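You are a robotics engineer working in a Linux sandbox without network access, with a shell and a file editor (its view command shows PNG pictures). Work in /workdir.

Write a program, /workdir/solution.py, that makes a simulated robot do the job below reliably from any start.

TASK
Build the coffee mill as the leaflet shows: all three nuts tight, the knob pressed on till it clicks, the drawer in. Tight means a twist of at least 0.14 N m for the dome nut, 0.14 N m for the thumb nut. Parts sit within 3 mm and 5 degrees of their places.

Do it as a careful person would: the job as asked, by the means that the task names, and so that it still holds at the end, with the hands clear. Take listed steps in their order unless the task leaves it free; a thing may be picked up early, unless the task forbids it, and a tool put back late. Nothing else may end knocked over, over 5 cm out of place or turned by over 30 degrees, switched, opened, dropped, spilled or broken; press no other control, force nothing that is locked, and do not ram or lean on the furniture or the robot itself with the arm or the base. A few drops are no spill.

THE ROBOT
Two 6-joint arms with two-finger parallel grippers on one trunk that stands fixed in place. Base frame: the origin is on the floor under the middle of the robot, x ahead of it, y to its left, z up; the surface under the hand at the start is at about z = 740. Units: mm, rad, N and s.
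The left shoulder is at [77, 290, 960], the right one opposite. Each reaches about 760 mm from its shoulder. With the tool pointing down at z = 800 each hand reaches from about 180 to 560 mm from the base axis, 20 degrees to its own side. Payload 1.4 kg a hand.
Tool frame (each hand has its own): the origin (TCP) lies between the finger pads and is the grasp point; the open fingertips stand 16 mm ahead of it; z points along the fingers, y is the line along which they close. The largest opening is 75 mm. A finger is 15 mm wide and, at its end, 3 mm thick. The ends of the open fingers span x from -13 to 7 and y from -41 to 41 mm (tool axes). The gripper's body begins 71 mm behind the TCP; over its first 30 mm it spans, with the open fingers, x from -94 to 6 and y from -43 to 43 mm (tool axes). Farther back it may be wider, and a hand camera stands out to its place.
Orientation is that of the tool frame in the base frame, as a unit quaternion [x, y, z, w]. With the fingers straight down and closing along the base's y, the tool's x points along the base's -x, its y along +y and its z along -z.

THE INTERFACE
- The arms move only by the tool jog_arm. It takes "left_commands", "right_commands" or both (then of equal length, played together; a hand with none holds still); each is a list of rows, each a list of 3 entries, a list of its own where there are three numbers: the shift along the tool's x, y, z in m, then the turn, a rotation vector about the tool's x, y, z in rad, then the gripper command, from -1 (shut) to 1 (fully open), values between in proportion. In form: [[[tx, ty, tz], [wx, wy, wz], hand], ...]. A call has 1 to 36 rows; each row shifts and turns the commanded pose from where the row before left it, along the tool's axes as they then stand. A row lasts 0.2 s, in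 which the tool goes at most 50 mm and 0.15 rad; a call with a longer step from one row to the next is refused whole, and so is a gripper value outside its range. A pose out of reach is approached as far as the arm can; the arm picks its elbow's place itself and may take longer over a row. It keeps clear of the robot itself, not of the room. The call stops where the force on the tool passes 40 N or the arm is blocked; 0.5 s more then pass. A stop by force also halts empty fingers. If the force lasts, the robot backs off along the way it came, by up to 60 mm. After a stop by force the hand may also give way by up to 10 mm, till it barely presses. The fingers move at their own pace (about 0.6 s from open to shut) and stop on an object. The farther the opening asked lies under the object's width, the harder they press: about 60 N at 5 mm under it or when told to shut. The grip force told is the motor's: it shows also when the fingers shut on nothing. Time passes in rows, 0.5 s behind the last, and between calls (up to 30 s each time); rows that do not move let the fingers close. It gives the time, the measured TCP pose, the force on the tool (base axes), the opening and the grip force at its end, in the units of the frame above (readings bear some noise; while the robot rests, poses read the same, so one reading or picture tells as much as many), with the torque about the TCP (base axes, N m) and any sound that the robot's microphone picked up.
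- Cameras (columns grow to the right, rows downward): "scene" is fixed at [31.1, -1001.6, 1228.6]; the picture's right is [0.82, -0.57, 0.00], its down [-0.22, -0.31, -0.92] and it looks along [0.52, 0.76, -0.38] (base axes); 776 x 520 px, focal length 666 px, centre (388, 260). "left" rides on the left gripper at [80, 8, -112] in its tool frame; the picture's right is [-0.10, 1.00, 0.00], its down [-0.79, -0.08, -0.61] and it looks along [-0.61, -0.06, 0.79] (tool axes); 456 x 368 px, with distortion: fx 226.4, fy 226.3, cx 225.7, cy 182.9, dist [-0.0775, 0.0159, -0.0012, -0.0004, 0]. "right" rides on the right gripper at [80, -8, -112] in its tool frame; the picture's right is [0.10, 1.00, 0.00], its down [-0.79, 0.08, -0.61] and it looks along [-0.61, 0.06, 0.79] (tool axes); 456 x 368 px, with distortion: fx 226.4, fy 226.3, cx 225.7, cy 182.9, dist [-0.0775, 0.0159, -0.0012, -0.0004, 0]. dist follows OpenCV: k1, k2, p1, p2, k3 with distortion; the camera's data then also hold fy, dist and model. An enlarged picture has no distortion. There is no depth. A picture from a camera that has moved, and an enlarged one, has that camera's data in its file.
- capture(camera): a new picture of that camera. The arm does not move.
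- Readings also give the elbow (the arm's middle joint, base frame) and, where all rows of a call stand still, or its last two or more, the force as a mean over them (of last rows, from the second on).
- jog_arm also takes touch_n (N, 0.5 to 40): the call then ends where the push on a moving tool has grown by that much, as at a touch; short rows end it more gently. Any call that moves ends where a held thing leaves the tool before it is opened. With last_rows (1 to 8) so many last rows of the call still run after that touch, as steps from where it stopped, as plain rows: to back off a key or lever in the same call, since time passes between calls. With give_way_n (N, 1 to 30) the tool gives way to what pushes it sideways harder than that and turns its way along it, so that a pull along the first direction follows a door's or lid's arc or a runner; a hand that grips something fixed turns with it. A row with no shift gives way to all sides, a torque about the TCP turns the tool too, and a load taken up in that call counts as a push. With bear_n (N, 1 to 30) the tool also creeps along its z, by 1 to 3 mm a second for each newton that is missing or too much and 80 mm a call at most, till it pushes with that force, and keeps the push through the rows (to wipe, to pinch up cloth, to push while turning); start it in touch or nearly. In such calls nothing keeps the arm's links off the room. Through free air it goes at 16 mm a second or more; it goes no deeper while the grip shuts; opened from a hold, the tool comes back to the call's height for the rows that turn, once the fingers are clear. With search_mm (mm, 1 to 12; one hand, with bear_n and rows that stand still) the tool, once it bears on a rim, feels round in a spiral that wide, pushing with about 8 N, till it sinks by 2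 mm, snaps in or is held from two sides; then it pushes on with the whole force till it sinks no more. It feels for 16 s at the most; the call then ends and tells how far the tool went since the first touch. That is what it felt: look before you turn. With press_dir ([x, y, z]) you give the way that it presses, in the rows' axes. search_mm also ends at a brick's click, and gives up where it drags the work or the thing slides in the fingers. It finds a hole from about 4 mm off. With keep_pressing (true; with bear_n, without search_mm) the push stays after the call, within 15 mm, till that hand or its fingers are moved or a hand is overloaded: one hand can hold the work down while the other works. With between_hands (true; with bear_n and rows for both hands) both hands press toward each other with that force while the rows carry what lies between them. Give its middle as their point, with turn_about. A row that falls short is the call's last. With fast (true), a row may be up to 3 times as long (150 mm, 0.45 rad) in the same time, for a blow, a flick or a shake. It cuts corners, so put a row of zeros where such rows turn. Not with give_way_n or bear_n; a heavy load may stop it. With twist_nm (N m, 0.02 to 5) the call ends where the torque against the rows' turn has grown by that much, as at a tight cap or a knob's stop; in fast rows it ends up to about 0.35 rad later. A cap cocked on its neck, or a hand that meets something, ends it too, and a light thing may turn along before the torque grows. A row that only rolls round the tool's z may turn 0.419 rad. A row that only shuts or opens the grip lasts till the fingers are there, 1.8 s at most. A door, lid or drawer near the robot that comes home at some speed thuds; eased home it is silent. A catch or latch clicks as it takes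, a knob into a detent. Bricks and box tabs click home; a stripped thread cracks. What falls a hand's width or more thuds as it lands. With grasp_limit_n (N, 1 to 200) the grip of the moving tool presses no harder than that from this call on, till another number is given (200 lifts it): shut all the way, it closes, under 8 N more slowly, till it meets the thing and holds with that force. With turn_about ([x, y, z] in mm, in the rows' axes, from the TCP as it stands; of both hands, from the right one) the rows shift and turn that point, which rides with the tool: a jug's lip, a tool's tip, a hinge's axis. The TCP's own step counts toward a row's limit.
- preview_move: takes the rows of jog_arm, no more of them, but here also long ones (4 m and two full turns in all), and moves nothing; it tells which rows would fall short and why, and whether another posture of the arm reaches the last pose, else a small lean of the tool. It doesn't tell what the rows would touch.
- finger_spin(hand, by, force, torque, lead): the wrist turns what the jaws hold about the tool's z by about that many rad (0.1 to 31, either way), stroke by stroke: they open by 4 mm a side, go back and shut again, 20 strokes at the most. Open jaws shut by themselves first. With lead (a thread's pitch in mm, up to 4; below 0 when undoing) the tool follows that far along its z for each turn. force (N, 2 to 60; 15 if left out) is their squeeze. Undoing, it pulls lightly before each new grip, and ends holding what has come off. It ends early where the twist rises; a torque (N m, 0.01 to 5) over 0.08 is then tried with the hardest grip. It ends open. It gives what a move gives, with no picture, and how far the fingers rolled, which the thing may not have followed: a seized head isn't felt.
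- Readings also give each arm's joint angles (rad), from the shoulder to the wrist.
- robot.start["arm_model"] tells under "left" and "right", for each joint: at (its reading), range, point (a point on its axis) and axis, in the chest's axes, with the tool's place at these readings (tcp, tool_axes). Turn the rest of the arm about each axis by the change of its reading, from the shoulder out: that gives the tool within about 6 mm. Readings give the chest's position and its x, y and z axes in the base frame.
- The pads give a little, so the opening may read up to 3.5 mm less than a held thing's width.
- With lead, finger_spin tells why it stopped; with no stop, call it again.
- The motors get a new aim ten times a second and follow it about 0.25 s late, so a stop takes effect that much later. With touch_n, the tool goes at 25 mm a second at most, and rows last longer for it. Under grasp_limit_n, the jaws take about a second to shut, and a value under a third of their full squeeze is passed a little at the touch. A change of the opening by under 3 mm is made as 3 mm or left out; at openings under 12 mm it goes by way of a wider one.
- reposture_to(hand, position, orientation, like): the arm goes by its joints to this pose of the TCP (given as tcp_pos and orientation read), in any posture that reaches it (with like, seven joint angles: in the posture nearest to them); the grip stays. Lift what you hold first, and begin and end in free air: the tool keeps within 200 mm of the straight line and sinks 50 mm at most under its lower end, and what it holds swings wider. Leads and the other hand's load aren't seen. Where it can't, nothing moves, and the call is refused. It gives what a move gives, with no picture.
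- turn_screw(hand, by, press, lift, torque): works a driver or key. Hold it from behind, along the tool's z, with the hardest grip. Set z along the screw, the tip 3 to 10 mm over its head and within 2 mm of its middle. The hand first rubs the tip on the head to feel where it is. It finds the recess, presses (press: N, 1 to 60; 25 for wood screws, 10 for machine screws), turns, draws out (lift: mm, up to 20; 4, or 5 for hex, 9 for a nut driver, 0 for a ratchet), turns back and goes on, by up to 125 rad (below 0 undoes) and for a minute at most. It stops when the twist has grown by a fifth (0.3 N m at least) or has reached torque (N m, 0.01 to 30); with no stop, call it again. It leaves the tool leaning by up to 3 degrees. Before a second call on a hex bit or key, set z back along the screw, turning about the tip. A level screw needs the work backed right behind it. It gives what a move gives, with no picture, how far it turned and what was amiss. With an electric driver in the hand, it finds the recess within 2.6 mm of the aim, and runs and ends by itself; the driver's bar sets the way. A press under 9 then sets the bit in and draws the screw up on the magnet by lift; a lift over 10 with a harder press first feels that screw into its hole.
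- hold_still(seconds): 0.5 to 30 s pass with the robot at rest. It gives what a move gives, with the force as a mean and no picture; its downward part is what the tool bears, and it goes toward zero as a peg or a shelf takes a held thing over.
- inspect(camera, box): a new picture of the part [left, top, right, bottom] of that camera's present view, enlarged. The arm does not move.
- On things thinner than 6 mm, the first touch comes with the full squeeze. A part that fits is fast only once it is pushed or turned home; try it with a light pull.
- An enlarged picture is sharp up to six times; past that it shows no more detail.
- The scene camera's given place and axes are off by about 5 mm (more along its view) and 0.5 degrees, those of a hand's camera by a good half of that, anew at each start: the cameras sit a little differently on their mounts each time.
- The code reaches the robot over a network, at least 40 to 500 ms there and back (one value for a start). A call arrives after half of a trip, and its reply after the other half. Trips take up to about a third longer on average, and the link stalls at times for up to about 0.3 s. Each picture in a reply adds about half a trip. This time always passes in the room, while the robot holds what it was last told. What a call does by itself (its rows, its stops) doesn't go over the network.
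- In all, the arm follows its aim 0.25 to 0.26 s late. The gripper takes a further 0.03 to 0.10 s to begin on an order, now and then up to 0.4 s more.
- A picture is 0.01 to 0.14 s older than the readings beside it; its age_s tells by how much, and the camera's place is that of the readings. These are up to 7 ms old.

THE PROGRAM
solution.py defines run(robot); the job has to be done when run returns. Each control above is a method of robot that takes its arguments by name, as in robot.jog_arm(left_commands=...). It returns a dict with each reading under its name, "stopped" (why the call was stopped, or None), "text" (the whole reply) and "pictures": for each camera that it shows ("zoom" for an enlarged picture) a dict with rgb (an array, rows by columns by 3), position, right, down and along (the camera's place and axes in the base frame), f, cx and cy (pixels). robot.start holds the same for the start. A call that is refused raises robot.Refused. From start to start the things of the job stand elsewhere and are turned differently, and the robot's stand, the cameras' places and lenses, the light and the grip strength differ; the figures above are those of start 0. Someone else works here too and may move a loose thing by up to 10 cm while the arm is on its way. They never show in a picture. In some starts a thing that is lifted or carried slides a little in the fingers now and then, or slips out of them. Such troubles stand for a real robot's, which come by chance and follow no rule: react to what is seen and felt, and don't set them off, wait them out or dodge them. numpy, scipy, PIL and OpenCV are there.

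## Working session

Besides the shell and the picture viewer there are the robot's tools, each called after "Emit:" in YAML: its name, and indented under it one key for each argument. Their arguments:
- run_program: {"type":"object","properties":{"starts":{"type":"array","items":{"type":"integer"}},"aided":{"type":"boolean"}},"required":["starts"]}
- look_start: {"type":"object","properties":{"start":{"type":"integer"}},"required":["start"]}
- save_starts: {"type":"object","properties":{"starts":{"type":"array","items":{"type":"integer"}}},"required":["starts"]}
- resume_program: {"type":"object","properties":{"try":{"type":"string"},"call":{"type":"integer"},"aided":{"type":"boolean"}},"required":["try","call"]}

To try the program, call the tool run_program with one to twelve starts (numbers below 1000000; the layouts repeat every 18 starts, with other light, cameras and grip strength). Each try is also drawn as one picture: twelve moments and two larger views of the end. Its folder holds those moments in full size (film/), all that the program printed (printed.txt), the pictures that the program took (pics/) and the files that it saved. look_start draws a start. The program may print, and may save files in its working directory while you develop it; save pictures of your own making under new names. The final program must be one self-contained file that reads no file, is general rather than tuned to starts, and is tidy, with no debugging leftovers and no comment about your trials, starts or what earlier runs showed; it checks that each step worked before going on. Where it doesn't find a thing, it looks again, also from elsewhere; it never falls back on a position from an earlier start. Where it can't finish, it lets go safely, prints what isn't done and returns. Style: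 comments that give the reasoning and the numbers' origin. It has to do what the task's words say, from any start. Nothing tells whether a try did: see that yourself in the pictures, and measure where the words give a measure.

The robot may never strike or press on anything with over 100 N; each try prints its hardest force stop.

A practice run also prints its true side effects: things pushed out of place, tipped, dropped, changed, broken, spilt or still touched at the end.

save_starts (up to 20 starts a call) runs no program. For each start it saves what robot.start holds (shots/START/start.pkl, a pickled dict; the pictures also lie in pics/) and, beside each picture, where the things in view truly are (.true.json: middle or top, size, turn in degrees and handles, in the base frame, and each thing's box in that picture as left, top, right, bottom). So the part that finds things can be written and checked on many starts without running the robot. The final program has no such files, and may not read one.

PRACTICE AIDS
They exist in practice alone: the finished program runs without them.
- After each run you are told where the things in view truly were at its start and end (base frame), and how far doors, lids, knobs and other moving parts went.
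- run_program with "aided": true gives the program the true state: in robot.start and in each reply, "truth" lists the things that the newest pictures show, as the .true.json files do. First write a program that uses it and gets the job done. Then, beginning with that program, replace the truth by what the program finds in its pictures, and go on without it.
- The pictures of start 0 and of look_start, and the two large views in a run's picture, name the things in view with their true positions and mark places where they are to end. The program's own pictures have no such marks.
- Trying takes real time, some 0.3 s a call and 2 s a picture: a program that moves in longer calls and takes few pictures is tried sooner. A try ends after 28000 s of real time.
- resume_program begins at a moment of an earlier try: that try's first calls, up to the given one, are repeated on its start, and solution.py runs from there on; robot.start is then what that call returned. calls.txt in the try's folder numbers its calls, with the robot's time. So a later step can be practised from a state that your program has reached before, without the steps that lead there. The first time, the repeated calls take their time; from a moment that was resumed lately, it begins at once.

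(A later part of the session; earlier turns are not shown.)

```bash
cd /workdir; cat src/10_geometry.py src/20_camera.py src/25_shapes.py
```

```text
from functools import cached_property, lru_cache
from itertools import combinations, groupby, product

import cv2
import numpy as np
from scipy.linalg import block_diag
from scipy.optimize import linear_sum_assignment
from scipy.spatial import ConvexHull
from scipy.spatial.transform import Rotation

TABLE = 740.0                       # height of the table top, from the task
EX, EY, EZ = np.eye(3)


class Trouble(Exception):
    """A step did not work out."""


# ---------------------------------------------------------------------------------------------
# Geometry. Poses are 4 x 4 matrices in mm; a small change of pose is (shift, rotation vector).
# ---------------------------------------------------------------------------------------------

def first(entry):
    return entry[0]


def rot(vector):
    return cv2.Rodrigues(np.asarray(vector, float))[0]


def rotvec(R):
    sine = np.array([R[2, 1] - R[1, 2], R[0, 2] - R[2, 0], R[1, 0] - R[0, 1]]) / 2
    size, cosine = norm(sine), (np.trace(R) - 1) / 2
    if cosine < -0.9:               # the sine says little about the axis near half a turn
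        return Rotation.from_matrix(R).as_rotvec()
    return sine * (np.arctan2(size, cosine) / size) if size > 1e-9 else sine


def norm(v):
    return np.linalg.norm(v, axis=-1)


def unit(v):
    return v / np.maximum(norm(v), 1e-9)[..., None]


def wrap(angle, period=2 * np.pi):
    return (angle + period / 2) % period - period / 2


def clockwise(start, end, back=0.5):
    """The turn from one heading to another, as a nut is tightened, or up to so far back."""
    return (start - end + back) % (2 * np.pi) - back


def pose(place=(0, 0, 0), R=np.eye(3)):
    T = np.eye(4)
    T[:3, :3], T[:3, 3] = R, place
    return T


def upright(x, y, z=TABLE, yaw=0.0):
    return pose((x, y, z), rot(EZ * yaw))


def inv(T):
    return pose(-T[:3, 3] @ T[:3, :3], T[:3, :3].T)


def apply(T, points):
    return np.asarray(points, float) @ T[:3, :3].T + T[:3, 3]


def shifted(T, shift):
    return pose(T[:3, 3] + shift, T[:3, :3])


def nudged(T, change):
    """T after a shift and a turn about its own origin, both in the outer axes."""
    return pose(T[:3, 3] + change[:3], rot(change[3:]) @ T[:3, :3])


def change_between(A, B):
    return np.r_[B[:3, 3] - A[:3, 3], rotvec(B[:3, :3] @ A[:3, :3].T)]


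def yaw_of(T):
    return np.arctan2(T[1, 0], T[0, 0])


def tilt_of(T):
    return np.arccos(np.clip(T[2, 2], -1, 1))


def heading(angle):
    return np.array([np.cos(angle), np.sin(angle), 0.0])


def hand_axes(yaw, lean=0.0):
    """Fingers down, leaning out towards the heading yaw, with the camera behind them."""
    return rot(EZ * yaw) @ rot(-EY * lean) @ np.diag([-1.0, 1.0, -1.0])


def lever(axes, pivots, point):
    """Change of a pose at the point (6 x n) for a unit turn about each of the axes."""
    return np.vstack([np.cross(axes, point - pivots).T, np.transpose(axes)])


def gently(count):
    """The parts of a way that so many steps reach, with a gentle start and end."""
    speeds = np.minimum(np.minimum(np.arange(count), np.arange(count)[::-1]) * 0.4 + 0.3, 1)
    return np.cumsum(speeds) / speeds.sum()


def slopes(function, steps):
    """Value and Jacobian of a function of a small change, by finite differences."""
    value = function(np.zeros(len(steps)))
    return value, np.stack([(function(d) - value) / d.sum() for d in np.diag(steps)], -1)


POSE_STEPS = np.array([1e-2] * 3 + [1e-4] * 3)


# ---------------------------------------------------------------------------------------------
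# Pictures, and the table's grain as the frame of reference
# ---------------------------------------------------------------------------------------------

class View:
    """A picture and the pose T of the camera that took it."""

    def __init__(self, picture):
        self.rgb = np.ascontiguousarray(picture["rgb"], np.uint8)
        self.size = np.array(self.rgb.shape[1::-1])
        axes = np.array([picture["right"], picture["down"], picture["along"]]).T
        self.given = pose(picture["position"], Rotation.from_matrix(axes).as_matrix())
        self.T = self.given
        self.f = np.array([picture["f"], picture.get("fy", picture["f"])])
        self.centre = np.array([picture["cx"], picture["cy"]]) - 0.5    # pixel centres at 0, 1, ...
        self.dist = picture.get("dist")
        self.blind = np.zeros(self.rgb.shape[:2], bool)                 # covered by the hand
        self.cache = {}

    @property
    def eye(self):
        return self.T[:3, 3]

    def project(self, points, T=None):
        T = self.T if T is None else T
        local = (points - T[:3, 3]) @ T[:3, :3]
        flat = np.clip(local[..., :2] / np.maximum(local[..., 2:], 1e-3), -1.7, 1.7)
        if self.dist is not None:
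            k1, k2, p1, p2, k3 = self.dist
            x, y = flat[..., 0], flat[..., 1]
            r2 = x * x + y * y
            gain = 1 + r2 * (k1 + r2 * (k2 + r2 * k3)) + 2 * (p1 * y + p2 * x)
            flat = np.stack([x * gain + p2 * r2, y * gain + p1 * r2], -1)
        return flat * self.f + self.centre

    def rays(self, pixels, T=None):
        flat = (np.asarray(pixels, float) - self.centre) / self.f
        if self.dist is not None:
            flat = cv2.undistortPoints(flat.reshape(-1, 1, 2), np.eye(3),
                                       np.array(self.dist, float)).reshape(flat.shape)
        T = self.T if T is None else T
        return np.concatenate([flat, np.ones_like(flat[..., :1])], -1) @ T[:3, :3].T

    def on_level(self, pixels, z=TABLE, T=None):
        T = self.T if T is None else T
        rays = self.rays(pixels, T)
        return T[:3, 3] + rays * (z - T[2, 3]) / np.minimum(rays[..., 2:], -1e-3)

    def shows(self, pixels, margin=2):
        inside = np.all((pixels >= margin) & (pixels <= self.size - 1 - margin), -1)
        index = np.clip(pixels, 0, self.size - 1).astype(int)
        return inside & ~self.blind[index[..., 1], index[..., 0]]

    def cover(self, shape, T, margin=1):
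        """Make the picture blind where a shape stands in it, and for so many pixels round that."""
        covered = shape.draw(np.zeros(self.blind.shape, np.uint8), T, self)
        self.blind = self.blind | (cv2.dilate(covered, np.ones((2 * margin + 1,) * 2, np.uint8)) > 0)

    def scale_at(self, point):
        """Pixels per mm."""
        return self.f[0] / max((point - self.eye) @ self.T[:3, 2], 1.0)

    def blurred(self, sigma):
        sigma = round(sigma, 1)
        if sigma not in self.cache:
            self.cache[sigma] = cv2.GaussianBlur(self.rgb.astype(np.float32), (0, 0), sigma)
        return self.cache[sigma]

    def edge_field(self, shrink):
        """At each pixel of the shrunk picture, its slope's direction as a doubled angle; the
        length is near 1 on a clear edge, and near 0 in the table's grain."""
        if -shrink not in self.cache:
            small = cv2.resize(self.rgb, None, fx=shrink, fy=shrink, interpolation=cv2.INTER_AREA)
            light = np.log(cv2.GaussianBlur(small.astype(np.float32), (0, 0), 0.7) + 15)
            x, y = (cv2.Sobel(light, -1, *order) / 4 for order in ((1, 0), (0, 1)))
            field = np.dstack([(x * x - y * y).mean(-1), (2 * x * y).mean(-1)])
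            self.cache[-shrink] = field / ((x * x + y * y).mean(-1, keepdims=True) + 0.1 ** 2)
        return self.cache[-shrink]


def sample(image, pixels):
    """Bilinear lookup at an array of pixels (..., 2)."""
    flat = np.asarray(pixels, np.float32).reshape(-1, 2)
    count = len(flat)
    flat = np.resize(flat, (count // 1024 + 1, 1024, 2))      # remap wants a map under 32768 wide
    values = cv2.remap(image, flat, None, cv2.INTER_LINEAR, borderMode=cv2.BORDER_REPLICATE)
    return values.reshape(-1, *image.shape[2:])[:count].reshape(*np.shape(pixels)[:-1],
                                                                *image.shape[2:])


class TableMap:
    """The speckled table top seen from above.

    The arm's readings are off by degrees, but a hand picture laid onto this map gives its camera's
    true pose to a fraction of a millimetre, since some hundred patches of grain match."""

    CELL = 1.5                      # mm; the speckles are 5 to 10 mm across
    CORNER = np.array([120.0, -750.0])
    SHAPE = (600, 1000)             # a little more than both arms can reach
    PATCH = 14                      # half a patch, in cells

    def __init__(self):
        self.grain = np.zeros(self.SHAPE, np.float32)
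        self.edges = None           # lines round the table top
        self.coarse = self.points(np.moveaxis(np.mgrid[:self.SHAPE[0]:5, :self.SHAPE[1]:5], 0, -1))

    def points(self, cells):
        return np.insert(self.CORNER + np.asarray(cells) * self.CELL, 2, TABLE, axis=-1)

    def cells(self, points):
        index = np.rint((np.asarray(points)[..., :2] - self.CORNER) / self.CELL).astype(int)
        index = np.clip(index, 0, np.array(self.SHAPE) - 1)
        return index[..., 0], index[..., 1]

    def spread(self, coarse):
        return cv2.warpAffine(coarse.astype(np.float32), np.array([[5.0, 0, 0], [0, 5.0, 0]]),
                              self.SHAPE[::-1], borderMode=cv2.BORDER_REPLICATE)

    def lay(self, view):
        """The picture as it falls on the table's plane, and how many pixels a cell gets."""
        pixels = self.spread(view.project(self.coarse))
        seen = cv2.remap((~view.blind).astype(np.uint8), pixels, None, cv2.INTER_NEAREST)
        # Along the line of sight the picture is foreshortened, and that limits its worth.
        finest = view.f[0] * self.CELL * (view.eye[2] - TABLE) / norm(self.coarse - view.eye) ** 2
        return cv2.remap(view.blurred(0.6), pixels, None, cv2.INTER_LINEAR), seen * self.spread(finest)

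    def grain_of(self, view):
        """Speckles of the grey, not too dark areas, brought to an even contrast; and their worth."""
        image, worth = self.lay(view)
        red, green, blue = cv2.split(cv2.GaussianBlur(image, (0, 0), 1.5))
        high = np.maximum(np.maximum(red, green), blue)
        low = np.minimum(np.minimum(red, green), blue)
        grey = (worth > 0.3) & (high - low < 0.25 * high) & (high > 45)
        grey = cv2.erode(grey.astype(np.float32), np.ones((5, 5), np.uint8))

        def mean(values, sigma):
            return (cv2.GaussianBlur(values * grey, (0, 0), sigma)
                    / (cv2.GaussianBlur(grey, (0, 0), sigma) + 1e-4))

        light = np.log(cv2.cvtColor(image, cv2.COLOR_RGB2GRAY) + 5)
        detail = mean(light, 1.0) - mean(light, 4.0)
        detail /= np.sqrt(mean(detail ** 2, 8.0)) + 0.004
        return np.clip(detail, -2, 2) * grey, np.minimum(worth, 1.2) * grey

    def blend(self, views):
        """The views' common grain, with the finer views counting for more."""
        total, weight = 0, 1e-3
        for view in views:
            grain, worth = self.grain_of(view)
            total, weight = total + grain * worth ** 2, weight + worth ** 2
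        return total / weight

    def survey(self, views):
        """Take the grain from views of known pose. The table is where they agree on it."""
        grains = [self.grain_of(view) for view in views]
        total = sum(grain * worth ** 2 for grain, worth in grains)
        weight = sum(worth ** 2 for _, worth in grains) + 1e-3
        self.grain = total / weight
        agreed = np.zeros(self.SHAPE, bool)
        for (grain, worth), view in zip(grains, views):
            if view.dist is not None:       # the scene camera's tiles would only agree with themselves
                other = (total - grain * worth ** 2) / (weight - worth ** 2)
                both, own, others = (cv2.GaussianBlur(a * b, (0, 0), 5) for a, b in
                                     ((grain, other), (grain, grain), (other, other)))
                agreed |= (both > 0.65 * np.sqrt((own + 0.05) * (others + 0.05))) & (grain * other != 0)
        agreed = cv2.morphologyEx(agreed.astype(np.uint8), cv2.MORPH_OPEN, np.ones((9, 9), np.uint8))
        _, labels, stats, _ = cv2.connectedComponentsWithStats(agreed)
        cells = np.argwhere(labels == 1 + np.argmax(stats[1:, cv2.CC_STAT_AREA]))
        self.edges = ConvexHull(self.points(cells)[:, :2]).equations

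    def inside(self, points):
        """How far points lie inside the table's edge. The outline found is up to 20 mm too wide."""
        return -(points[..., :2] @ self.edges[:, :2].T + self.edges[:, 2]).max(-1) - 15

    def match(self, grain, other, search):
        """Places in one grain, and the same places in the other, up to search mm away."""
        half, search = self.PATCH, int(search / self.CELL) + 1
        span = half + search
        filled = cv2.blur(((grain != 0) & (other != 0)).astype(np.float32), (2 * half, 2 * half))
        spots, shifts = [], []
        for i, j in np.argwhere(filled[span:-span:half, span:-span:half] > 0.8) * half + span:
            scores = cv2.matchTemplate(other[i - span:i + span, j - span:j + span],
                                       grain[i - half:i + half, j - half:j + half],
                                       cv2.TM_CCOEFF_NORMED)
            _, best, _, (b, a) = cv2.minMaxLoc(scores)
            if best > 0.55 and 0 < a < 2 * search and 0 < b < 2 * search:
                low, high = scores[[a - 1, a], [b, b - 1]], scores[[a + 1, a], [b, b + 1]]
                fine = (low - high) / (2 * (low + high - 2 * best) - 1e-9)  # a parabola's peak
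                # Along a straight edge, such as a floor board's, the match is undecided.
                if scores[max(a - 4, 0):a + 5:8, max(b - 4, 0):b + 5:4].max() < best - 0.15:
                    spots.append([i - 0.5, j - 0.5])
                    shifts.append(np.array([a, b]) + fine - search)
        spots = np.reshape(spots, (-1, 2))
        return self.points(spots), self.points(spots + np.reshape(shifts, (-1, 2)))

    def locate(self, view, doubt):
        """Move the camera, now off by up to doubt mm on the table, to its true pose.

        Gives the pose's covariance, or None (and leaves the pose) if too little table matches."""
        guess = view.T
        prior = np.diag(1 / np.square([doubt / 2] * 3 + [doubt / 400] * 3))
        search = doubt
        for _ in range(4):
            seeming, points = self.match(self.grain_of(view)[0], self.grain, search)
            if len(points) < 12:
                break
            pixels, before = view.project(seeming), view.project(points)
            for tolerance in (search / 2, search / 4, 1.0, 0.5, 0.3, 0.3):
                miss, J = slopes(lambda d: view.project(points, nudged(view.T, d)) - pixels,
                                 POSE_STEPS)
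                H, pull = normal_equations(miss, J, tolerance)
                view.T = nudged(view.T, -np.linalg.solve(
                    H + prior, pull + prior @ change_between(guess, view.T)))
            if np.sum(norm(miss) < 0.7) >= 15 and np.median(norm(pixels - before)) < 3:
                return np.linalg.inv(H + prior)
            search = max(search / 3, 5)
        view.T = guess
        return None


def normal_equations(miss, J, tolerance):
    """For matches that miss by so many pixels; those beyond the tolerance count less and less."""
    # Overlapping patches share their noise: count each as good to 0.3 px only.
    weight = 1 / (1 + (norm(miss) / tolerance) ** 2) ** 2 / 0.3 ** 2
    return np.einsum("n,nai,naj->ij", weight, J, J), np.einsum("n,nai,na->i", weight, J, miss)


# ---------------------------------------------------------------------------------------------
# Shapes, and fitting them to pictures
# ---------------------------------------------------------------------------------------------

def circle(radius, z, at=(0, 0)):
    angles = np.linspace(0, 2 * np.pi, 41 if radius > 5 else 21)
    return np.c_[at[0] + radius * np.cos(angles), at[1] + radius * np.sin(angles), 0 * angles + z]


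def turned(*profile, at=(0, 0)):
    """Corners of a round body from the (radius, height) pairs of its profile."""
    return np.vstack([circle(radius, z, at)[1:] for radius, z in profile])


def rod(radius, low, high, at=(0, 0)):
    return turned((radius, low), (radius, high), at=at)


def block(xs, ys, zs):
    """Corners of a box; a single number stands for the span from minus to plus that much."""
    spans = [span if np.ndim(span) else (-span, span) for span in (xs, ys, zs)]
    return np.stack(np.meshgrid(*spans), -1).reshape(-1, 3).astype(float)


def rectangle(xs, ys, zs):
    """The closed outline of a box that is flat along one axis, given there as [position]."""
    return block(xs, ys, zs)[[0, 1, 3, 2, 0]]


def thinned(points, cell=3.0):
    return points[np.unique(np.floor(points / cell), axis=0, return_index=True)[1]]


class Shape:
    """A union of convex solids, each given by its paint and corners, with lines on the surface."""

    def __init__(self, *solids, lines=()):
        self.paints = [paint for paint, _ in solids]
        self.solids = [corners for _, corners in solids]
        self.corners = np.vstack(self.solids)
        self.middle = (self.corners.min(0) + self.corners.max(0)) / 2
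        self.radius = norm(self.corners - self.middle).max()
        planes, ends, sides = [], [], []
        for corners in self.solids:
            hull = ConvexHull(corners)
            planes.append(np.unique(hull.equations.round(4), axis=0))
            face, opposite = np.nonzero(hull.neighbors > np.arange(len(hull.neighbors))[:, None])
            ends.append(corners[hull.simplices[face[:, None], (opposite[:, None] + [1, 2]) % 3]])
            sides.append(hull.equations[np.c_[face, hull.neighbors[face, opposite]], :3])
        for line in lines:
            ends.append(np.stack([line[:-1], line[1:]], 1))
            sides.append(0 * ends[-1])
        self.planes = np.vstack(planes).astype(np.float32)
        self.firsts = np.cumsum([0] + [len(p) for p in planes[:-1]])
        ends, sides = np.vstack(ends), np.vstack(sides)
        flatness = np.sum(sides[:, 0] * sides[:, 1], -1)
        real = flatness < 0.9999
        self.ends, self.sides, self.sharp = ends[real], sides[real], flatness[real] < 0.75
        self.knots = thinned(self.corners)

    @cached_property
    def wire(self):
        """Points along all edges."""
        return thinned(np.vstack([np.linspace(a, b, int(norm(b - a) / 2) + 2) for a, b in self.ends]))

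    def heights(self, T, points):
        """Of the points over each face's plane."""
        local = apply(inv(T), points).astype(np.float32)
        return local @ self.planes[:, :3].T + self.planes[:, 3]

    def distance(self, T, points):
        """From each point to the surface; negative inside, and a little low near corners."""
        return np.maximum.reduceat(self.heights(T, points), self.firsts, -1).min(-1)

    def gap(self, T, other, where):
        """The room between this shape and another; only roughly where it is over 25 mm."""
        apart = self.distance(T, apply(where, other.middle)) - other.radius
        if apart > 25:
            return apart
        return min(self.distance(T, apply(where, other.wire)).min(),
                   other.distance(where, apply(T, self.knots)).min())

    def hides(self, T, points, eye, skin=0.25):
        """Whether the line from each point to the eye runs deeper than skin through a solid."""
        near, far = self.heights(T, points) + skin, self.heights(T, eye) + skin
        crossing = near / np.where(near == far, 1e-6, near - far)
        enters = np.maximum.reduceat(np.where(near > far, crossing, 0), self.firsts, -1)
        leaves = np.minimum.reduceat(np.where(near <= far, crossing, 1), self.firsts, -1)
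        return np.any(np.minimum(leaves, 1) > np.maximum(enters, 0), -1)

    def outline(self, T, view, blockers=(), count=400):
        """Evenly spread points on the visible edges, and the edges' directions, in own axes."""
        facing = np.einsum("nsi,ni->ns", self.sides, apply(inv(T), view.eye) - self.ends[:, 0]) >= 0
        ends = self.ends[(facing[:, 0] != facing[:, 1]) | (self.sharp & facing[:, 0])]
        pixels = view.project(apply(T, ends))
        lengths = np.minimum(norm(pixels[:, 1] - pixels[:, 0]), 1000) + 1e-6
        run = np.cumsum(lengths)
        at = np.linspace(0, run[-1], int(min(run[-1] / 2, count)) + 2)[1:-1]
        edge = np.searchsorted(run, at)
        along = ends[edge, 1] - ends[edge, 0]
        points = ends[edge, 1] - along * ((run[edge] - at) / lengths[edge])[:, None]
        world = apply(T, points)
        seen = view.shows(view.project(world), 3)
        for shape, where, skin in [(self, T, 0.25)] + [(*blocker, -0.7) for blocker in blockers]:
            seen[seen] = ~shape.hides(where, world[seen], view.eye, skin)
        return points[seen], unit(along[seen])

    def draw(self, image, T, view, values=None):
        """Fill the solids into an image of the view, the far ones first."""
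        solids = [apply(T, corners) for corners in self.solids]
        for k in np.argsort([-norm(corners.mean(0) - view.eye) for corners in solids]):
            hull = cv2.convexHull(np.rint(view.project(solids[k]) * 8).astype(np.int32))
            cv2.fillConvexPoly(image, hull, 1 if values is None else int(values[k]), shift=3)
        return image


def edges_near(view, pixels, normals, reach):
    """The offset along each normal of the likeliest edge within reach px, and its strength."""
    step = max(reach / 8, 0.7)
    offsets = np.arange(-9, 10) * step
    light = np.log(sample(view.blurred(0.7 * 2 ** round(np.log2(step / 0.7))),
                          pixels[:, None] + offsets[:, None] * normals[:, None]) + 15)
    slope = norm(light[:, 2:] - light[:, :-2]) / np.sqrt(3)
    low, mid, high = slope[:, :-2], slope[:, 1:-1], slope[:, 2:]
    offsets = offsets[2:-2] + step * (low - high) / np.minimum(2 * (low + high - 2 * mid), -1e-6)
    strength = np.where((mid >= low) & (mid > high), mid ** 2 / (mid ** 2 + 0.08 ** 2), 0)
    best = np.argmax(np.sqrt(mid) * strength * np.exp(-1.5 * (offsets / reach) ** 2), 1)
    rows = np.arange(len(best))
    return np.clip(offsets[rows, best], -9 * step, 9 * step), strength[rows, best]


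def fit(shape, T, views, freedom, reach, blockers=()):
    """Move a shape from T until its edges lie on those in the pictures, up to reach mm away.

    The columns of freedom are the changes of pose that are likely (one standard deviation).
    Gives the pose, and the share of the visible outline that the pictures bear out."""
    start, x = T, np.zeros(freedom.shape[1])
    middle = apply(T, shape.middle)
    scales = [view.scale_at(middle) for view in views]
    rounds = int(np.log(max(reach * max(scales, default=0) / 2.5, 1)) / np.log(1.5)) + 3
    for k in range(rounds):
        if k % 3 == 0:
            outlines = [shape.outline(T, view, blockers) for view in views]
        H, pull, borne = np.eye(len(x)), -x, []
        for view, scale, (points, along) in zip(views, scales, outlines):
            if len(points) < 8:
                continue
            world = apply(T, points)
            pixels = view.project(world)
            normals = unit(view.project(world + 0.1 * along @ T[:3, :3].T) - pixels) @ QUARTER_TURN
            span = max(reach * scale / 1.5 ** k, 2.5)
            offsets, strength = edges_near(view, pixels, normals, span)
            push = np.stack([np.sum((view.project(world + 0.1 * e) - pixels) * normals, -1) / 0.1
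                             for e in np.eye(3)], -1)
            J = np.c_[push, np.cross(world - T[:3, 3], push)] @ freedom
            weight, step = strength, np.zeros(len(x))
            for _ in range(4):      # neighbouring points err alike, so each counts for little
                gain = J.T * weight / (span / 2) ** 2
                step = np.linalg.solve(np.eye(len(x)) + gain @ J, gain @ offsets - x)
                weight = strength / (1 + ((offsets - J @ step) / (span / 4)) ** 2)
            H, pull = H + gain @ J, pull + gain @ offsets
            borne.append(strength * (np.abs(offsets) < max(1.0, 0.4 * scale)))
        if not borne:
            return start, 0.0
        x = x + np.linalg.solve(H, pull)
        T = nudged(start, freedom @ x)
    return T, np.concatenate(borne).mean()


def agreement(shape, T, views, blockers=(), turnings=(0,), shifts=np.zeros((1, 3)), grain=1.2):
    """How well the pictures' edges run along a shape's outline: 1 if all do, 0 if by chance.

    It is given for each small turn about the vertical (rows) and each shift (columns)."""
    middle, total, count = apply(T, shape.middle), np.zeros((len(turnings), len(shifts))), 30
    for view in views:
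        points, along = shape.outline(T, view, blockers, 150)
        if len(points) < 8:
            continue
        shrink = min(1 / (grain * view.scale_at(middle)), 1)
        field = view.edge_field(2 ** (round(2 * np.log2(shrink)) / 2))
        moves = view.project(middle + shifts) - view.project(middle)
        for row, angle in zip(total, turnings):
            S = pose(middle, rot(EZ * angle)) @ shifted(T, -middle)
            pixels = view.project(apply(S, points))
            x, y = unit(view.project(apply(S, points + 0.1 * along)) - pixels).T
            pixels = pixels + moves[:, None]
            values = sample(field, (pixels + 0.5) * field.shape[1::-1] / view.size - 0.5)
            row += np.einsum("sp,spk,pk->s", view.shows(pixels), values, np.c_[y * y - x * x, -2 * x * y])
        count += len(points)
    return total / count


QUARTER_TURN = np.array([[0.0, 1.0], [-1.0, 0.0]])
```

```bash
cd /workdir; cat src/26_parts.py src/30_arm.py
```

```text
# ---------------------------------------------------------------------------------------------
# The mill's parts and the gripper. All sizes were measured in enlarged pictures, in mm. A part's
# origin is at its foot and on its axis, and its z points up as in the finished mill.
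# ---------------------------------------------------------------------------------------------

TOP = 88.0                          # of the box; its drawer opens towards -y
FLOOR = 12.5                        # of the drawer's opening
DEPTH = 116.0                       # of the drawer, behind its panel
STUDS = [(54.2, 54.2), (-54.2, -54.2)]
EARS = [(76.7, 0), (-76.7, 0)]          # the holes in the hopper's arms
PIN = (85, 0)                       # on the crank, for the knob
FORWARD = rot(EX * np.pi / 2).T     # lays a turned body along -y

SHAPES = {
    "box": Shape(("brown", block(74, 74, (3.2, FLOOR))), ("brown", block(69.8, 69.8, (FLOOR, 78.5))),
                 ("brown", block(73, 73, (78.5, TOP))),
                 *[("steel", rod(3, TOP, 104, at)) for at in STUDS],
                 lines=[circle(20, TOP), rectangle(51.2, [-69.8], (FLOOR + 0.1, 51)),
                        rectangle(40.5, [-69.8], (55.4, 72.8))]),
    "spindle": Shape(("dark", rod(3, 0, 7.2)), ("dark", turned((14.7, 7.2), (7, 31.3))),
                     ("steel", rod(4.9, 31.3, 120.6)), ("steel", rod(4.3, 120.6, 128.5)),
                     ("steel", turned((2.9, 128.5), (2.9, 133.7), (2.1, 134.5)))),
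    "ring burr": Shape(("dark", rod(19.2, 0, 20.8)), ("dark", rod(27, 20.8, 23.8)),
                       ("dark", turned((19.6, 23.8), (19.6, 31.5), (18.6, 33))),
                       lines=[circle(16, 33)]),
    "hopper": Shape(("red", rod(26, 4, 14)), ("red", turned((26, 14), (42.6, 36), (42.6, 44.6))),
                    ("red", rod(10.1, 32.5, 63)), ("red", block(70, 10, (2, 7))),
                    *[("red", rod(11.8, 0, 8, at)) for at in EARS],
                    lines=[circle(39.6, 44.6), circle(5.5, 63),
                           *[circle(3.7, 8, at) for at in EARS]]),
    "thumb nut": Shape(("brass", rod(10.9, 0.8, 11)), lines=[circle(10.5, 12), circle(3.4, 12)]),
    "lid": Shape(("brass", rod(44.1, 0, 1.7)), ("brass", rod(15.5, 5.7, 16)),
                 lines=[circle(10.6, 16)]),
    "sleeve": Shape(("black", rod(8.9, 0, 12)), lines=[circle(5.8, 11.8)]),
    "setting ring": Shape(("steel", rod(17.2, 0.7, 7.3)), lines=[circle(16.6, 8), circle(5.65, 7.3)]),
    "crank": Shape(("black", block(10.9, 10.9, (0, 7.8))), ("black", block((10.9, 77), 6, (1, 7.2))),
                   ("black", rod(10.6, 0, 8.2, PIN)), ("steel", rod(2.9, 8.2, 24, PIN)),
                   lines=[rectangle(3.9, 3.9, [7.8])]),
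    "dome nut": Shape(("steel", rod(10.9, 0.8, 9.6)), ("steel", turned((9, 11), (6.6, 16), (1, 18)))),
    "knob": Shape(("wood", rod(9.1, 0, 18)),
                  ("wood", turned((9.1, 18), (15, 23), (15, 33.5), (13, 36.5), (6.5, 39)))),
    "drawer": Shape(("wood", block(49.4, (0, DEPTH), (0, 35.2))), ("brown", block(55.2, (-8, 0), (1.2, 41))),
                    ("steel", rod(8.8, 18, 28, (0, 21.5)) @ FORWARD),
                    ("steel", rod(5, 8, 18, (0, 21.5)) @ FORWARD),
                    lines=[rectangle(45.8, (3.6, DEPTH - 3.6), [35.2])]),
    "stand": Shape(("wood", rod(28, 0, 12)), lines=[circle(4, 12)]),
    # Details of the box and of the spindle that are measured by themselves.
    "front": Shape(("brass", block(40.5, (-71, -70.8), (55.4, 72.8))),
                   lines=[rectangle(51.2, [-70.8], (FLOOR + 1, 51))]),
    "studs": Shape(*[("steel", rod(3, TOP + 1, 104, at)) for at in STUDS]),
    "stud": Shape(("steel", rod(2.9, 96.5, 104))),
    "square": Shape(("steel", np.vstack([block(3.6, 3.6, (120.6, 126)), block(3, 3, [128.5])])),
                    ("steel", turned((2.9, 128.5), (2.9, 133.7), (2.1, 134.5)))),
}

# The robot's platform, its post and the columns of its arms, in the base frame.
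TRUNK = Shape(("black", block((-200, 170), 430, (790, 865))), ("black", rod(70, 865, 1600, (-47, 0))),
              *[("black", rod(60, 865, 1010, (60, y))) for y in (300, -300)])
TIP = 16.0                          # the fingertips stand so far ahead of the TCP


@lru_cache(maxsize=None)
def gripper(opening, whole=False):
    """The hand in its tool frame, whole with the camera. The fingers are triangles that widen away from the camera."""
    inner = opening / 2
    levels = [block((back, 6), (inner, inner + thick), [z]) for back, thick, z in
              [(-6, 3, TIP), (-31, 8, -12), (-58, 15, -33), (-96, 21, -47), (-96, 24, -71)]]
    fingers = [np.vstack(levels[k:k + 2]) * [1, side, 1] for k in range(4) for side in (1, -1)]
    body = [block((-96, 7), 46, (-95, -60)), block((-78, -10), 34, (-210, -95))]
    camera = [block((68, 102), 24, (-140, -98)), block((-10, 68), 20, (-140, -120))]
    return Shape(*[("black", corners) for corners in fingers + body + whole * camera])


def fingertips(opening):
    """The fingers' ends exactly as the hand camera sees them; only their outer edges count."""
    end = np.vstack([block(5.75, (0.05, 2.9), [15.5]), block((-27.5, 5.75), [0.05], [-12.5]),
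                     [[5.75, 7.9, -12.5], [-27.5, 5.9, -12.5]]]) + [0, opening / 2, 0]
    shape = Shape(("black", end), ("black", end * [1, -1, 1]))
    real = np.any(shape.ends[..., 2] > 0, 1)
    shape.ends, shape.sides, shape.sharp = shape.ends[real], shape.sides[real], ~real[real]
    return shape


# ---------------------------------------------------------------------------------------------
# The arms
# ---------------------------------------------------------------------------------------------

class Chain:
    """An arm's kinematics as the robot tells them: a turning base, three joints that bend in one
    plane, a wrist that swings sideways, and the roll."""

    JOINTS = [0, 1, 3, 4, 5, 6]     # the third of the seven listed joints is locked

    def __init__(self, start, side):
        model = start["arm_model"][side]
        chest = np.array(start["chest position"])
        self.zero = np.array(model["at"])[self.JOINTS]
        self.low, self.high = np.array(model["range"])[self.JOINTS].T
        self.pivots = np.array(model["point"])[self.JOINTS] + chest
        self.axes = unit(np.array(model["axis"])[self.JOINTS])
        self.tool = pose(model["tcp"] + chest,
                         Rotation.from_matrix(np.transpose(model["tool_axes"])).as_matrix())
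        self.twists = np.zeros((6, 4, 4))
        self.twists[:, :3, :3] = np.cross(np.eye(3), self.axes[:, None])
        self.twists[:, :3, 3] = np.cross(self.pivots, self.axes)
        self.base = self.pivots[0]
        self.sense = np.sign(self.axes[0, 2])       # which way the base joint counts
        along = np.linalg.lstsq(np.c_[self.axes[5], -self.axes[4]],
                                self.pivots[4] - self.pivots[5], rcond=None)[0][0]
        self.wrist = apply(inv(self.tool), self.pivots[5] + along * self.axes[5])  # last two meet
        self.shoulder = np.array([norm((self.pivots[1] - self.base)[:2]), self.pivots[1, 2]])
        self.lengths = norm(np.diff([*self.pivots[1:4], apply(self.tool, self.wrist)], axis=0))
        self.origin = np.zeros(6)
        self.origin = self.zero - self.solve(self.tool)

    def links(self, q):
        """How the base and each link have moved (7 poses), for one set of angles or an array."""
        angles = (q - self.zero)[..., None, None]
        steps = (np.eye(4) + np.sin(angles) * self.twists
                 + (1 - np.cos(angles)) * (self.twists @ self.twists))
        links = [np.broadcast_to(np.eye(4), steps[..., 0, :, :].shape)]
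        for j in range(6):
            links.append(links[-1] @ steps[..., j, :, :])
        return np.stack(links, -3)

    def frames(self, q):
        """The tool's pose, and each joint's axis and pivot."""
        links = self.links(q)
        R, t = links[..., :6, :3, :3], links[..., :6, :3, 3]
        return (links[..., 6, :, :] @ self.tool, np.einsum("...ij,...j->...i", R, self.axes),
                np.einsum("...ij,...j->...i", R, self.pivots) + t)

    def forward(self, q):
        return self.links(q)[..., 6, :, :] @ self.tool

    def jacobian(self, q):
        T, axes, pivots = self.frames(q)
        return lever(axes, pivots, T[:3, 3])

    def solve(self, T):
        """Joint angles, elbow up, for a pose or an array of poses; NaN where out of reach."""
        wrist = T[..., :3, :3] @ self.wrist + T[..., :3, 3]
        flat = wrist[..., :2] - self.base[:2]
        yaw = np.arctan2(flat[..., 1], flat[..., 0])
        out = np.stack([np.cos(yaw), np.sin(yaw), 0 * yaw], -1)
        left = np.cross(EZ, out)
        x, z = T[..., :3, 0], T[..., :3, 2]
        lean = np.arctan2(np.sum(z * out, -1), -z[..., 2])
        swing = np.arcsin(np.clip(np.sum(z * left, -1), -1, 1))
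        back = -out * np.cos(lean)[..., None] - EZ * np.sin(lean)[..., None]
        roll = np.arctan2(np.sum(np.cross(back, x) * z, -1), np.sum(back * x, -1))
        upper, fore, last = self.lengths
        r = norm(flat) - self.shoulder[0] - last * np.sin(lean)
        h = wrist[..., 2] - self.shoulder[1] + last * np.cos(lean)
        span = np.hypot(r, h)
        with np.errstate(invalid="ignore"):
            bend = np.arccos((span ** 2 - upper ** 2 - fore ** 2) / (2 * upper * fore))
        stoop = np.arctan2(r, h) - np.arctan2(fore * np.sin(bend), upper + fore * np.cos(bend))
        return self.origin + np.stack([self.sense * yaw, stoop, bend, np.pi - lean - stoop - bend,
                                       -self.sense * swing, self.sense * roll], -1)

    def margin(self, q):
        """How far the joints are from their stops. With the elbow within 0.38 rad of straight, the
        hand wanders by centimetres from its readings, so that counts as a stop."""
        room = np.minimum(q - self.low, self.high - q)
        room[..., 2] = np.minimum(room[..., 2], q[..., 2] - self.origin[2] - 0.38)
        room[..., 1] = np.minimum(room[..., 1], q[..., 1] + 0.65)      # or the hand meets the shoulder
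        return np.nan_to_num(room.min(-1), nan=-1.0)


class Drift:
    """Learns how the hand's true pose differs from its readings: a Gaussian process over joint
    offsets, sag, backlash and a crooked base, with a smooth rest. The sizes of these terms were
    measured with the hand cameras."""

    OFFSETS = np.array([0.003, 0.01, 0.003, 0.04, 0.03, 0.04])      # rad
    SAG = np.array([0, 0.0016, 0, 0.025, 0.026, 0])                 # rad per N m of a 1 kg hand
    BACKLASH = np.array([0.0023, 0.0008, 0, 0.0002, 0.0003, 0.0012])
    REST = np.diag(np.square([0.35] * 3 + [0.001] * 3))
    NOISE = np.diag(np.square([0.2] * 3 + [0.0007] * 3))

    def __init__(self, chain):
        self.chain = chain
        self.samples = []
        self.weights = None

    def features(self, q, slack):
        """The usual error of the tool's pose, and its change for one sigma of each unknown."""
        T, axes, pivots = self.chain.frames(q)
        tcp = T[:3, 3]
        J = lever(axes, pivots, tcp)
        torques = np.sum(axes * np.cross(apply(T, (-40, 0, -120)) - pivots, -9.81e-3 * EZ), -1)
        usual = torques * self.SAG - slack * self.BACKLASH
        return J @ usual, np.hstack([
            J * self.OFFSETS, J * torques * self.SAG / 3, J * slack * (self.BACKLASH / 4 + 0.0003),
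            np.eye(6)[:, :3] * [10, 2.5, 2.5], lever(np.eye(3), pivots[0], tcp) * [0.004, 0.017, 0.008],
            lever(T[:3, :3].T, tcp, tcp) * 0.004, np.vstack([T[:3, :3], np.zeros((3, 3))]) * 0.4])

    def nearness(self, a, b):
        return np.exp(-np.sum((a[:, None] - b[None]) ** 2, -1) / (2 * 0.35 ** 2))

    def covariance(self, qs, features):
        stacked = np.vstack(features)
        return (stacked @ stacked.T + np.kron(self.nearness(qs, qs), self.REST)
                + np.kron(np.eye(len(qs)), self.NOISE))

    def learn(self, q, slack, error, covariance):
        usual, features = self.features(q, slack)
        self.samples.append((q, features, error - usual, covariance))
        if len(self.samples) > 50:          # keep the wide-ranging first ones and the latest
            del self.samples[12]
        qs, features, errors, covariances = zip(*self.samples)
        self.qs = np.array(qs)
        gains = np.linalg.solve(self.covariance(self.qs, features) + block_diag(*covariances),
                                np.concatenate(errors))
        self.weights = np.vstack(features).T @ gains
        self.rests = gains.reshape(-1, 6) @ self.REST

    def error(self, q, slack):
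        usual, features = self.features(q, slack)
        if self.weights is None:
            return usual
        return usual + features @ self.weights + self.nearness(q[None], self.qs)[0] @ self.rests


class Arm:
    """One arm, moved to true poses in spite of its soft joints.

    Each joint sticks until its command is a friction band ahead of it. So commands are led by that
    band in the direction each joint has to go. The robot takes only relative rows, so the command
    it holds is tracked here, and corrected, like the band, by how far the joints really went.
    The joints' figures were measured by moving them to and fro, with and without a load."""

    BAND = np.array([0.006, 0.021, 0.017, 0.014, 0.015, 0.017])     # rad, typical lag of each joint
    SCATTER = np.array([0.003, 0.006, 0.006, 0.004, 0.003, 0.004])  # rad, from stick and slip
    STIFFNESS = np.array([80, 80, 70, 10, 10, 10]) * 1000.0         # N mm per rad
    PULSE = np.array([1.0, 1.0, 1.0, 1.7, 1.7, 1.7])    # extra height of a pulse for each rad to go
    OPEN = 75.0
    load_point = np.zeros(3)        # where the load acts, in the tool's frame

    def __init__(self, robot, side):
        self.robot, self.side = robot, side
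        self.chain = Chain(robot.start, side)
        self.drift = Drift(self.chain)
        self.slack = np.zeros(6)        # the side each joint's backlash is on, -1 to 1
        self.opening = self.OPEN        # as commanded, in mm
        self.read(robot.start)
        self.command = self.q.copy()
        self.lift = np.zeros(6)         # what is added to the command to bear the load
        self.band = self.BAND.copy()
        self.breakaway = 1.2 * np.c_[self.BAND, self.BAND]          # backwards, forwards
        self.doubt = np.array([np.diag([b / 2, b / 6]) ** 2 for b in self.BAND])    # command, band
        self.mount = inv(self.told) @ View(robot.start["pictures"][side]).given     # of the camera
        self.bias = np.zeros(6)         # what the last picture adds to the drift, here and now
        self.held = None                # the thing in the fingers
        self.hold = None                # its pose in the tool's frame
        self.grasp = None               # how it was taken
        self.gripped = 0.0              # the opening when the fingers had closed on it
        self.load = 0.0                 # N that the arm bears, or below 0 presses down with

    def read(self, reply):
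        def value(name):
            return reply[f"{self.side}_{name}"]

        self.reply = reply
        self.q = np.array(value("joint angles"))[Chain.JOINTS]
        told = pose(value("tcp_pos"), Rotation.from_quat(value("orientation")).as_matrix())
        # Angles and pose are both rounded, so each counts by the size of its steps.
        scale = 1 / np.array([0.15] * 3 + [0.002] * 3)
        self.q += np.linalg.lstsq(
            np.vstack([self.chain.jacobian(self.q) * scale[:, None], np.eye(6) / 0.002]),
            np.r_[change_between(self.chain.forward(self.q), told) * scale, np.zeros(6)], None)[0]
        self.told = self.chain.forward(self.q)
        self.width = value("grip_width")
        self.force, self.torque = np.array(value("wrist_force")), np.array(value("wrist_torque"))

    @property
    def T(self):
        """The tool's true pose."""
        return self.true_pose(self.q)

    def true_pose(self, q):
        return nudged(self.chain.forward(q), self.drift.error(q, self.slack) + self.bias)

    def angles(self, T, margin=0.02):
        """The joint readings at which the tool truly stands at T."""
        q = self.chain.solve(T)
        if np.isnan(q).any():
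            q = self.chain.solve(shifted(T, 15 * unit(self.chain.pivots[1] - T[:3, 3])))
        for _ in range(3):
            if np.isnan(q).any():
                break
            q = q + np.linalg.solve(self.chain.jacobian(q), change_between(self.true_pose(q), T))
        if self.chain.margin(q) < margin:
            raise Trouble(f"a pose is out of the {self.side} arm's reach")
        return q

    def reaches(self, T):
        """Whether the tool truly gets to T, with something to spare for a correction."""
        try:
            self.angles(T, 0.06)
        except Trouble:
            return False
        return True

    def body(self, q):
        """The links and the hand, roughly."""
        T, _, pivots = self.chain.frames(q)
        links = [np.vstack(pivots[k:k + 2, None] + block(52, 52, 52)) for k in (1, 2, 3)]
        hand = [apply(T, corners) for corners in gripper(self.OPEN, True).solids]
        return Shape(*[("black", corners) for corners in links + hand])

    def levers(self, q, point):
        """How a point of the tool, given in its frame, moves with each joint (3 x 6)."""
        T, axes, pivots = self.chain.frames(q)
        return lever(axes, pivots, apply(T, point))[:3]

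    def lift_at(self, q):
        return self.load * self.levers(q, self.load_point)[2] / self.STIFFNESS

    def lost_track(self):
        """After a stop the command is only known to be nearby."""
        self.command, self.lift = self.q.copy(), np.zeros(6)
        self.doubt[:, 0, 0] = (1.5 * self.BAND) ** 2
        self.doubt[:, 0, 1] = self.doubt[:, 1, 0] = 0

    def rows(self, commands, pace):
        """Rows through the joint commands, split where a step would be over the limits."""
        q = self.command + self.lift
        rows, at = [], self.chain.forward(q)
        grip = float(np.clip(2 * self.opening / self.OPEN - 1, -1, 1))
        for goal in commands:
            whole = inv(at) @ self.chain.forward(goal)
            count = int(max(norm(whole[:3, 3]) / 45, norm(rotvec(whole[:3, :3])) / 0.135) / pace) + 1
            for part in np.linspace(q, goal, count + 1)[1:]:
                to = self.chain.forward(part)
                step = inv(at) @ to
                rows.append([(step[:3, 3] / 1000).tolist(), rotvec(step[:3, :3]).tolist(), grip])
                at = to
            q = goal
        return rows

    def play(self, commands, free=True, surely=False, **options):
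        """Command the joints through a list of angles; gives why the robot stopped, or None.

        With free, the arm should touch nothing, so its lag tells of the command and the band.
        With surely, it is so far from all things that even an unlikely lag is believed."""
        lifts = np.array([self.lift_at(q) for q in commands])
        commands = np.clip(commands + lifts, self.chain.low + 0.002, self.chain.high - 0.002) - lifts
        rows, start = self.rows(commands + lifts, 3 if options.get("fast") else 1), self.q
        for first in range(0, len(rows), 36):
            self.read(self.robot.jog_arm(**{f"{self.side}_commands": rows[first:first + 36]},
                                         **options))
            if self.reply["stopped"]:
                break
        expected, way = start, np.zeros(6)
        for command in commands:
            step = np.clip(expected, command - self.band, command + self.band) - expected
            expected, way = expected + step, np.where(step != 0, np.sign(step), way)
        moved = self.q - start
        far = np.abs(commands - start).max(0) > 2.5 * self.band + 0.01
        self.slack = np.where(far, way, np.clip(self.slack + moved / 0.0015, -1, 1))
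        self.lift = lifts[-1]
        if self.reply["stopped"] or "out of reach" in self.reply["text"]:
            self.lost_track()
            return self.reply["stopped"] or "out of reach"
        self.doubt[:, 0, 0] += (0.002 * np.abs(commands[-1] - self.command).max()) ** 2 + 0.0004 ** 2
        self.command = commands[-1].copy()
        if free:
            self.learn_lag(commands, expected, way, moved, surely)
        return None

    def learn_lag(self, commands, expected, way, moved, surely):
        """A Kalman filter for each joint on its command and its band."""
        for j in range(6):
            sign = way[j] or (np.sign(moved[j]) if abs(moved[j]) > 0.003 else 0)
            if not sign:
                continue
            if not way[j]:          # it slipped although its command seemed inside the band
                expected[j] = sign * ((sign * commands[:, j]).max() - self.band[j])
            h, P, surprise = np.array([1.0, -sign]), self.doubt[j], self.q[j] - expected[j]
            if surprise ** 2 > 4 ** 2 * (h @ P @ h + self.SCATTER[j] ** 2):
                if not surely:
                    continue
                P = P + np.diag([surprise ** 2, 0])
            gain = P @ h / (h @ P @ h + self.SCATTER[j] ** 2)
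            correction = gain * surprise
            self.command[j] += correction[0]
            self.band[j] = np.clip(self.band[j] + correction[1], *self.BAND[j] * np.array([0.5, 1.6]))
            self.doubt[j] = P - np.outer(gain, h @ P) + np.diag([0, (self.BAND[j] / 80) ** 2])

    def bear(self, load):
        """Take up a weight, or below 0 press down, by degrees: at once it would count as blocked."""
        for self.load in np.linspace(self.load, load, int(abs(load - self.load) / 3) + 2)[1:]:
            stopped = self.play([self.command], False)
        return stopped

    def push(self, force):
        """Press down with a force and let up again, all in one call; gives whether it clicked."""
        extra = -force * self.levers(self.q, self.load_point)[2] / self.STIFFNESS
        self.play([self.command + part * extra for part in
                   (0.2, 0.4, 0.6, 0.75, 0.9, 1, 1, 1, 1, 0.75, 0.5, 0.25, 0)], False)
        return any(sound in self.reply["text"] for sound in ("click", "snap"))

    def led(self, path):
        """The commands that drag the joints along a path."""
        path = np.array(path)
        ahead = path[np.minimum(np.arange(len(path)) + 1, len(path) - 1)]
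        behind = np.vstack([self.q, self.q, path])[:len(path)]
        return path + self.band * np.clip((ahead - behind) / 0.002, -1, 1)

    def follow(self, path, **options):
        """Go along a path of joint angles, one a row, then ease the joints so they don't creep."""
        commands = self.led(path)
        rest = path[-1] + 0.2 * (commands[-1] - path[-1])
        return self.play([*commands, commands[-1], commands[-1], rest], **options)

    def line_to(self, T, speed):
        """Joint angles along a straight line to T, at a speed in mm/s."""
        start = self.T
        change = change_between(start, T)
        count = int(max(norm(change[:3]), 200 * norm(change[3:])) / (0.2 * speed)) + 1
        return [self.angles(nudged(start, change * (i + 1) / count), 0.0) for i in range(count)]

    def arc_to(self, start, centre, angle, step, lead=0.0):
        """Joint angles for turning from the pose start about a vertical axis, as on a thread."""
        parts = gently(int(abs(angle) / step) + 3)
        return [self.angles(pose(centre + EZ * lead * angle * part / (2 * np.pi), rot(EZ * angle * part))
                            @ shifted(start, -centre), 0.0) for part in parts]

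    def sweep_to(self, stations, pace=1.0):
        """Joint angles through the stations, gently started and ended."""
        stations = np.array([self.q, *stations])
        fine = np.vstack([self.q] + [np.linspace(a, b, 9)[1:]
                                     for a, b in zip(stations, stations[1:])])
        poses = self.chain.forward(fine)
        changes = np.array([change_between(a, b) for a, b in zip(poses, poses[1:])])
        # In rows, at a little under the 50 mm and 0.15 rad that a row may take.
        cost = np.r_[0, np.cumsum(np.maximum(norm(changes[:, :3]) / 42,
                                             norm(changes[:, 3:]) / 0.125) + 1e-6)] / pace
        at = gently(int(cost[-1]) + 3) * cost[-1]
        return np.transpose([np.interp(at, cost, column) for column in fine.T])

    def nudge(self, steps):
        """Move joints by a few mrad. Pulled steadily, a joint breaks loose with a jump of about
        10 mrad; a short pulse past its breakaway lag moves it less."""
        way = np.sign(steps) * (np.abs(steps) > 0.0008)
        index, start = (np.arange(6), (way > 0).astype(int)), self.q
        peak = start + way * (self.breakaway[index] + self.PULSE * np.abs(steps))
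        self.play([np.where(way, peak, self.command), np.where(way, start + steps, self.command)], False)
        short = way * (steps - (self.q - start))
        stuck = short > 0.7 * np.abs(steps)
        self.breakaway[index] += np.where(stuck, 0.003, np.clip(0.6 * self.PULSE * short, -0.005, 0.003))
        self.breakaway = np.clip(self.breakaway, 0.3 * self.BAND[:, None], 2.5 * self.BAND[:, None])

    def steps_to(self, point, target):
        """The steps of shoulder and wrist that take a point of the tool to a target nearby."""
        steps, joints = np.zeros(6), [1, 3, 4]
        steps[joints] = np.linalg.solve(self.levers(self.q, point)[:, joints],
                                        target - apply(self.T, point))
        return steps

    def inch(self, T, point, turn):
        """One nudge towards T: with all joints if the tool is askew by about turn, else with three."""
        askew = norm(change_between(self.T, T)[3:]) > 0.85 * turn
        self.nudge(self.angles(T) - self.q if askew else self.steps_to(point, apply(T, point)))

    def settle(self, T, within=1.2, point=(0, 0, 0), turn=0.018, tries=8):
        """Bring the tool to T, until the given point of it is within so many mm."""
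        for _ in range(tries):
            miss = norm(apply(T, point) - apply(self.T, point))
            if miss < within and norm(change_between(self.T, T)[3:]) < turn:
                return True
            if miss > 6:
                self.follow([self.angles(T)], free=False)
                if norm(apply(T, point) - apply(self.T, point)) > 12:       # something is in the way
                    break
            else:
                self.inch(T, point, turn)
        return False

    def creep(self, T, point, turn=0.025, way=-EZ):
        """Bring the tool to T in small steps that keep the given point of it in line with the way."""
        least, stuck = np.inf, 0
        for _ in range(40):
            miss = apply(T, point) - apply(self.T, point)
            left = miss @ way
            if left < 0.5:
                return True
            if left < least - 0.3:
                least, stuck, breakaway = left, 0, self.breakaway.copy()
            if stuck == 5:
                break
            step = np.interp(norm(miss - left * way), [0.4, 1.2], [2.0, 0.7]) + 0.4 * stuck
            self.inch(shifted(T, -max(left - step, 0) * way), point, turn)
            stuck += 1
        self.breakaway = breakaway          # it wasn't friction that held the joints
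        return False
```

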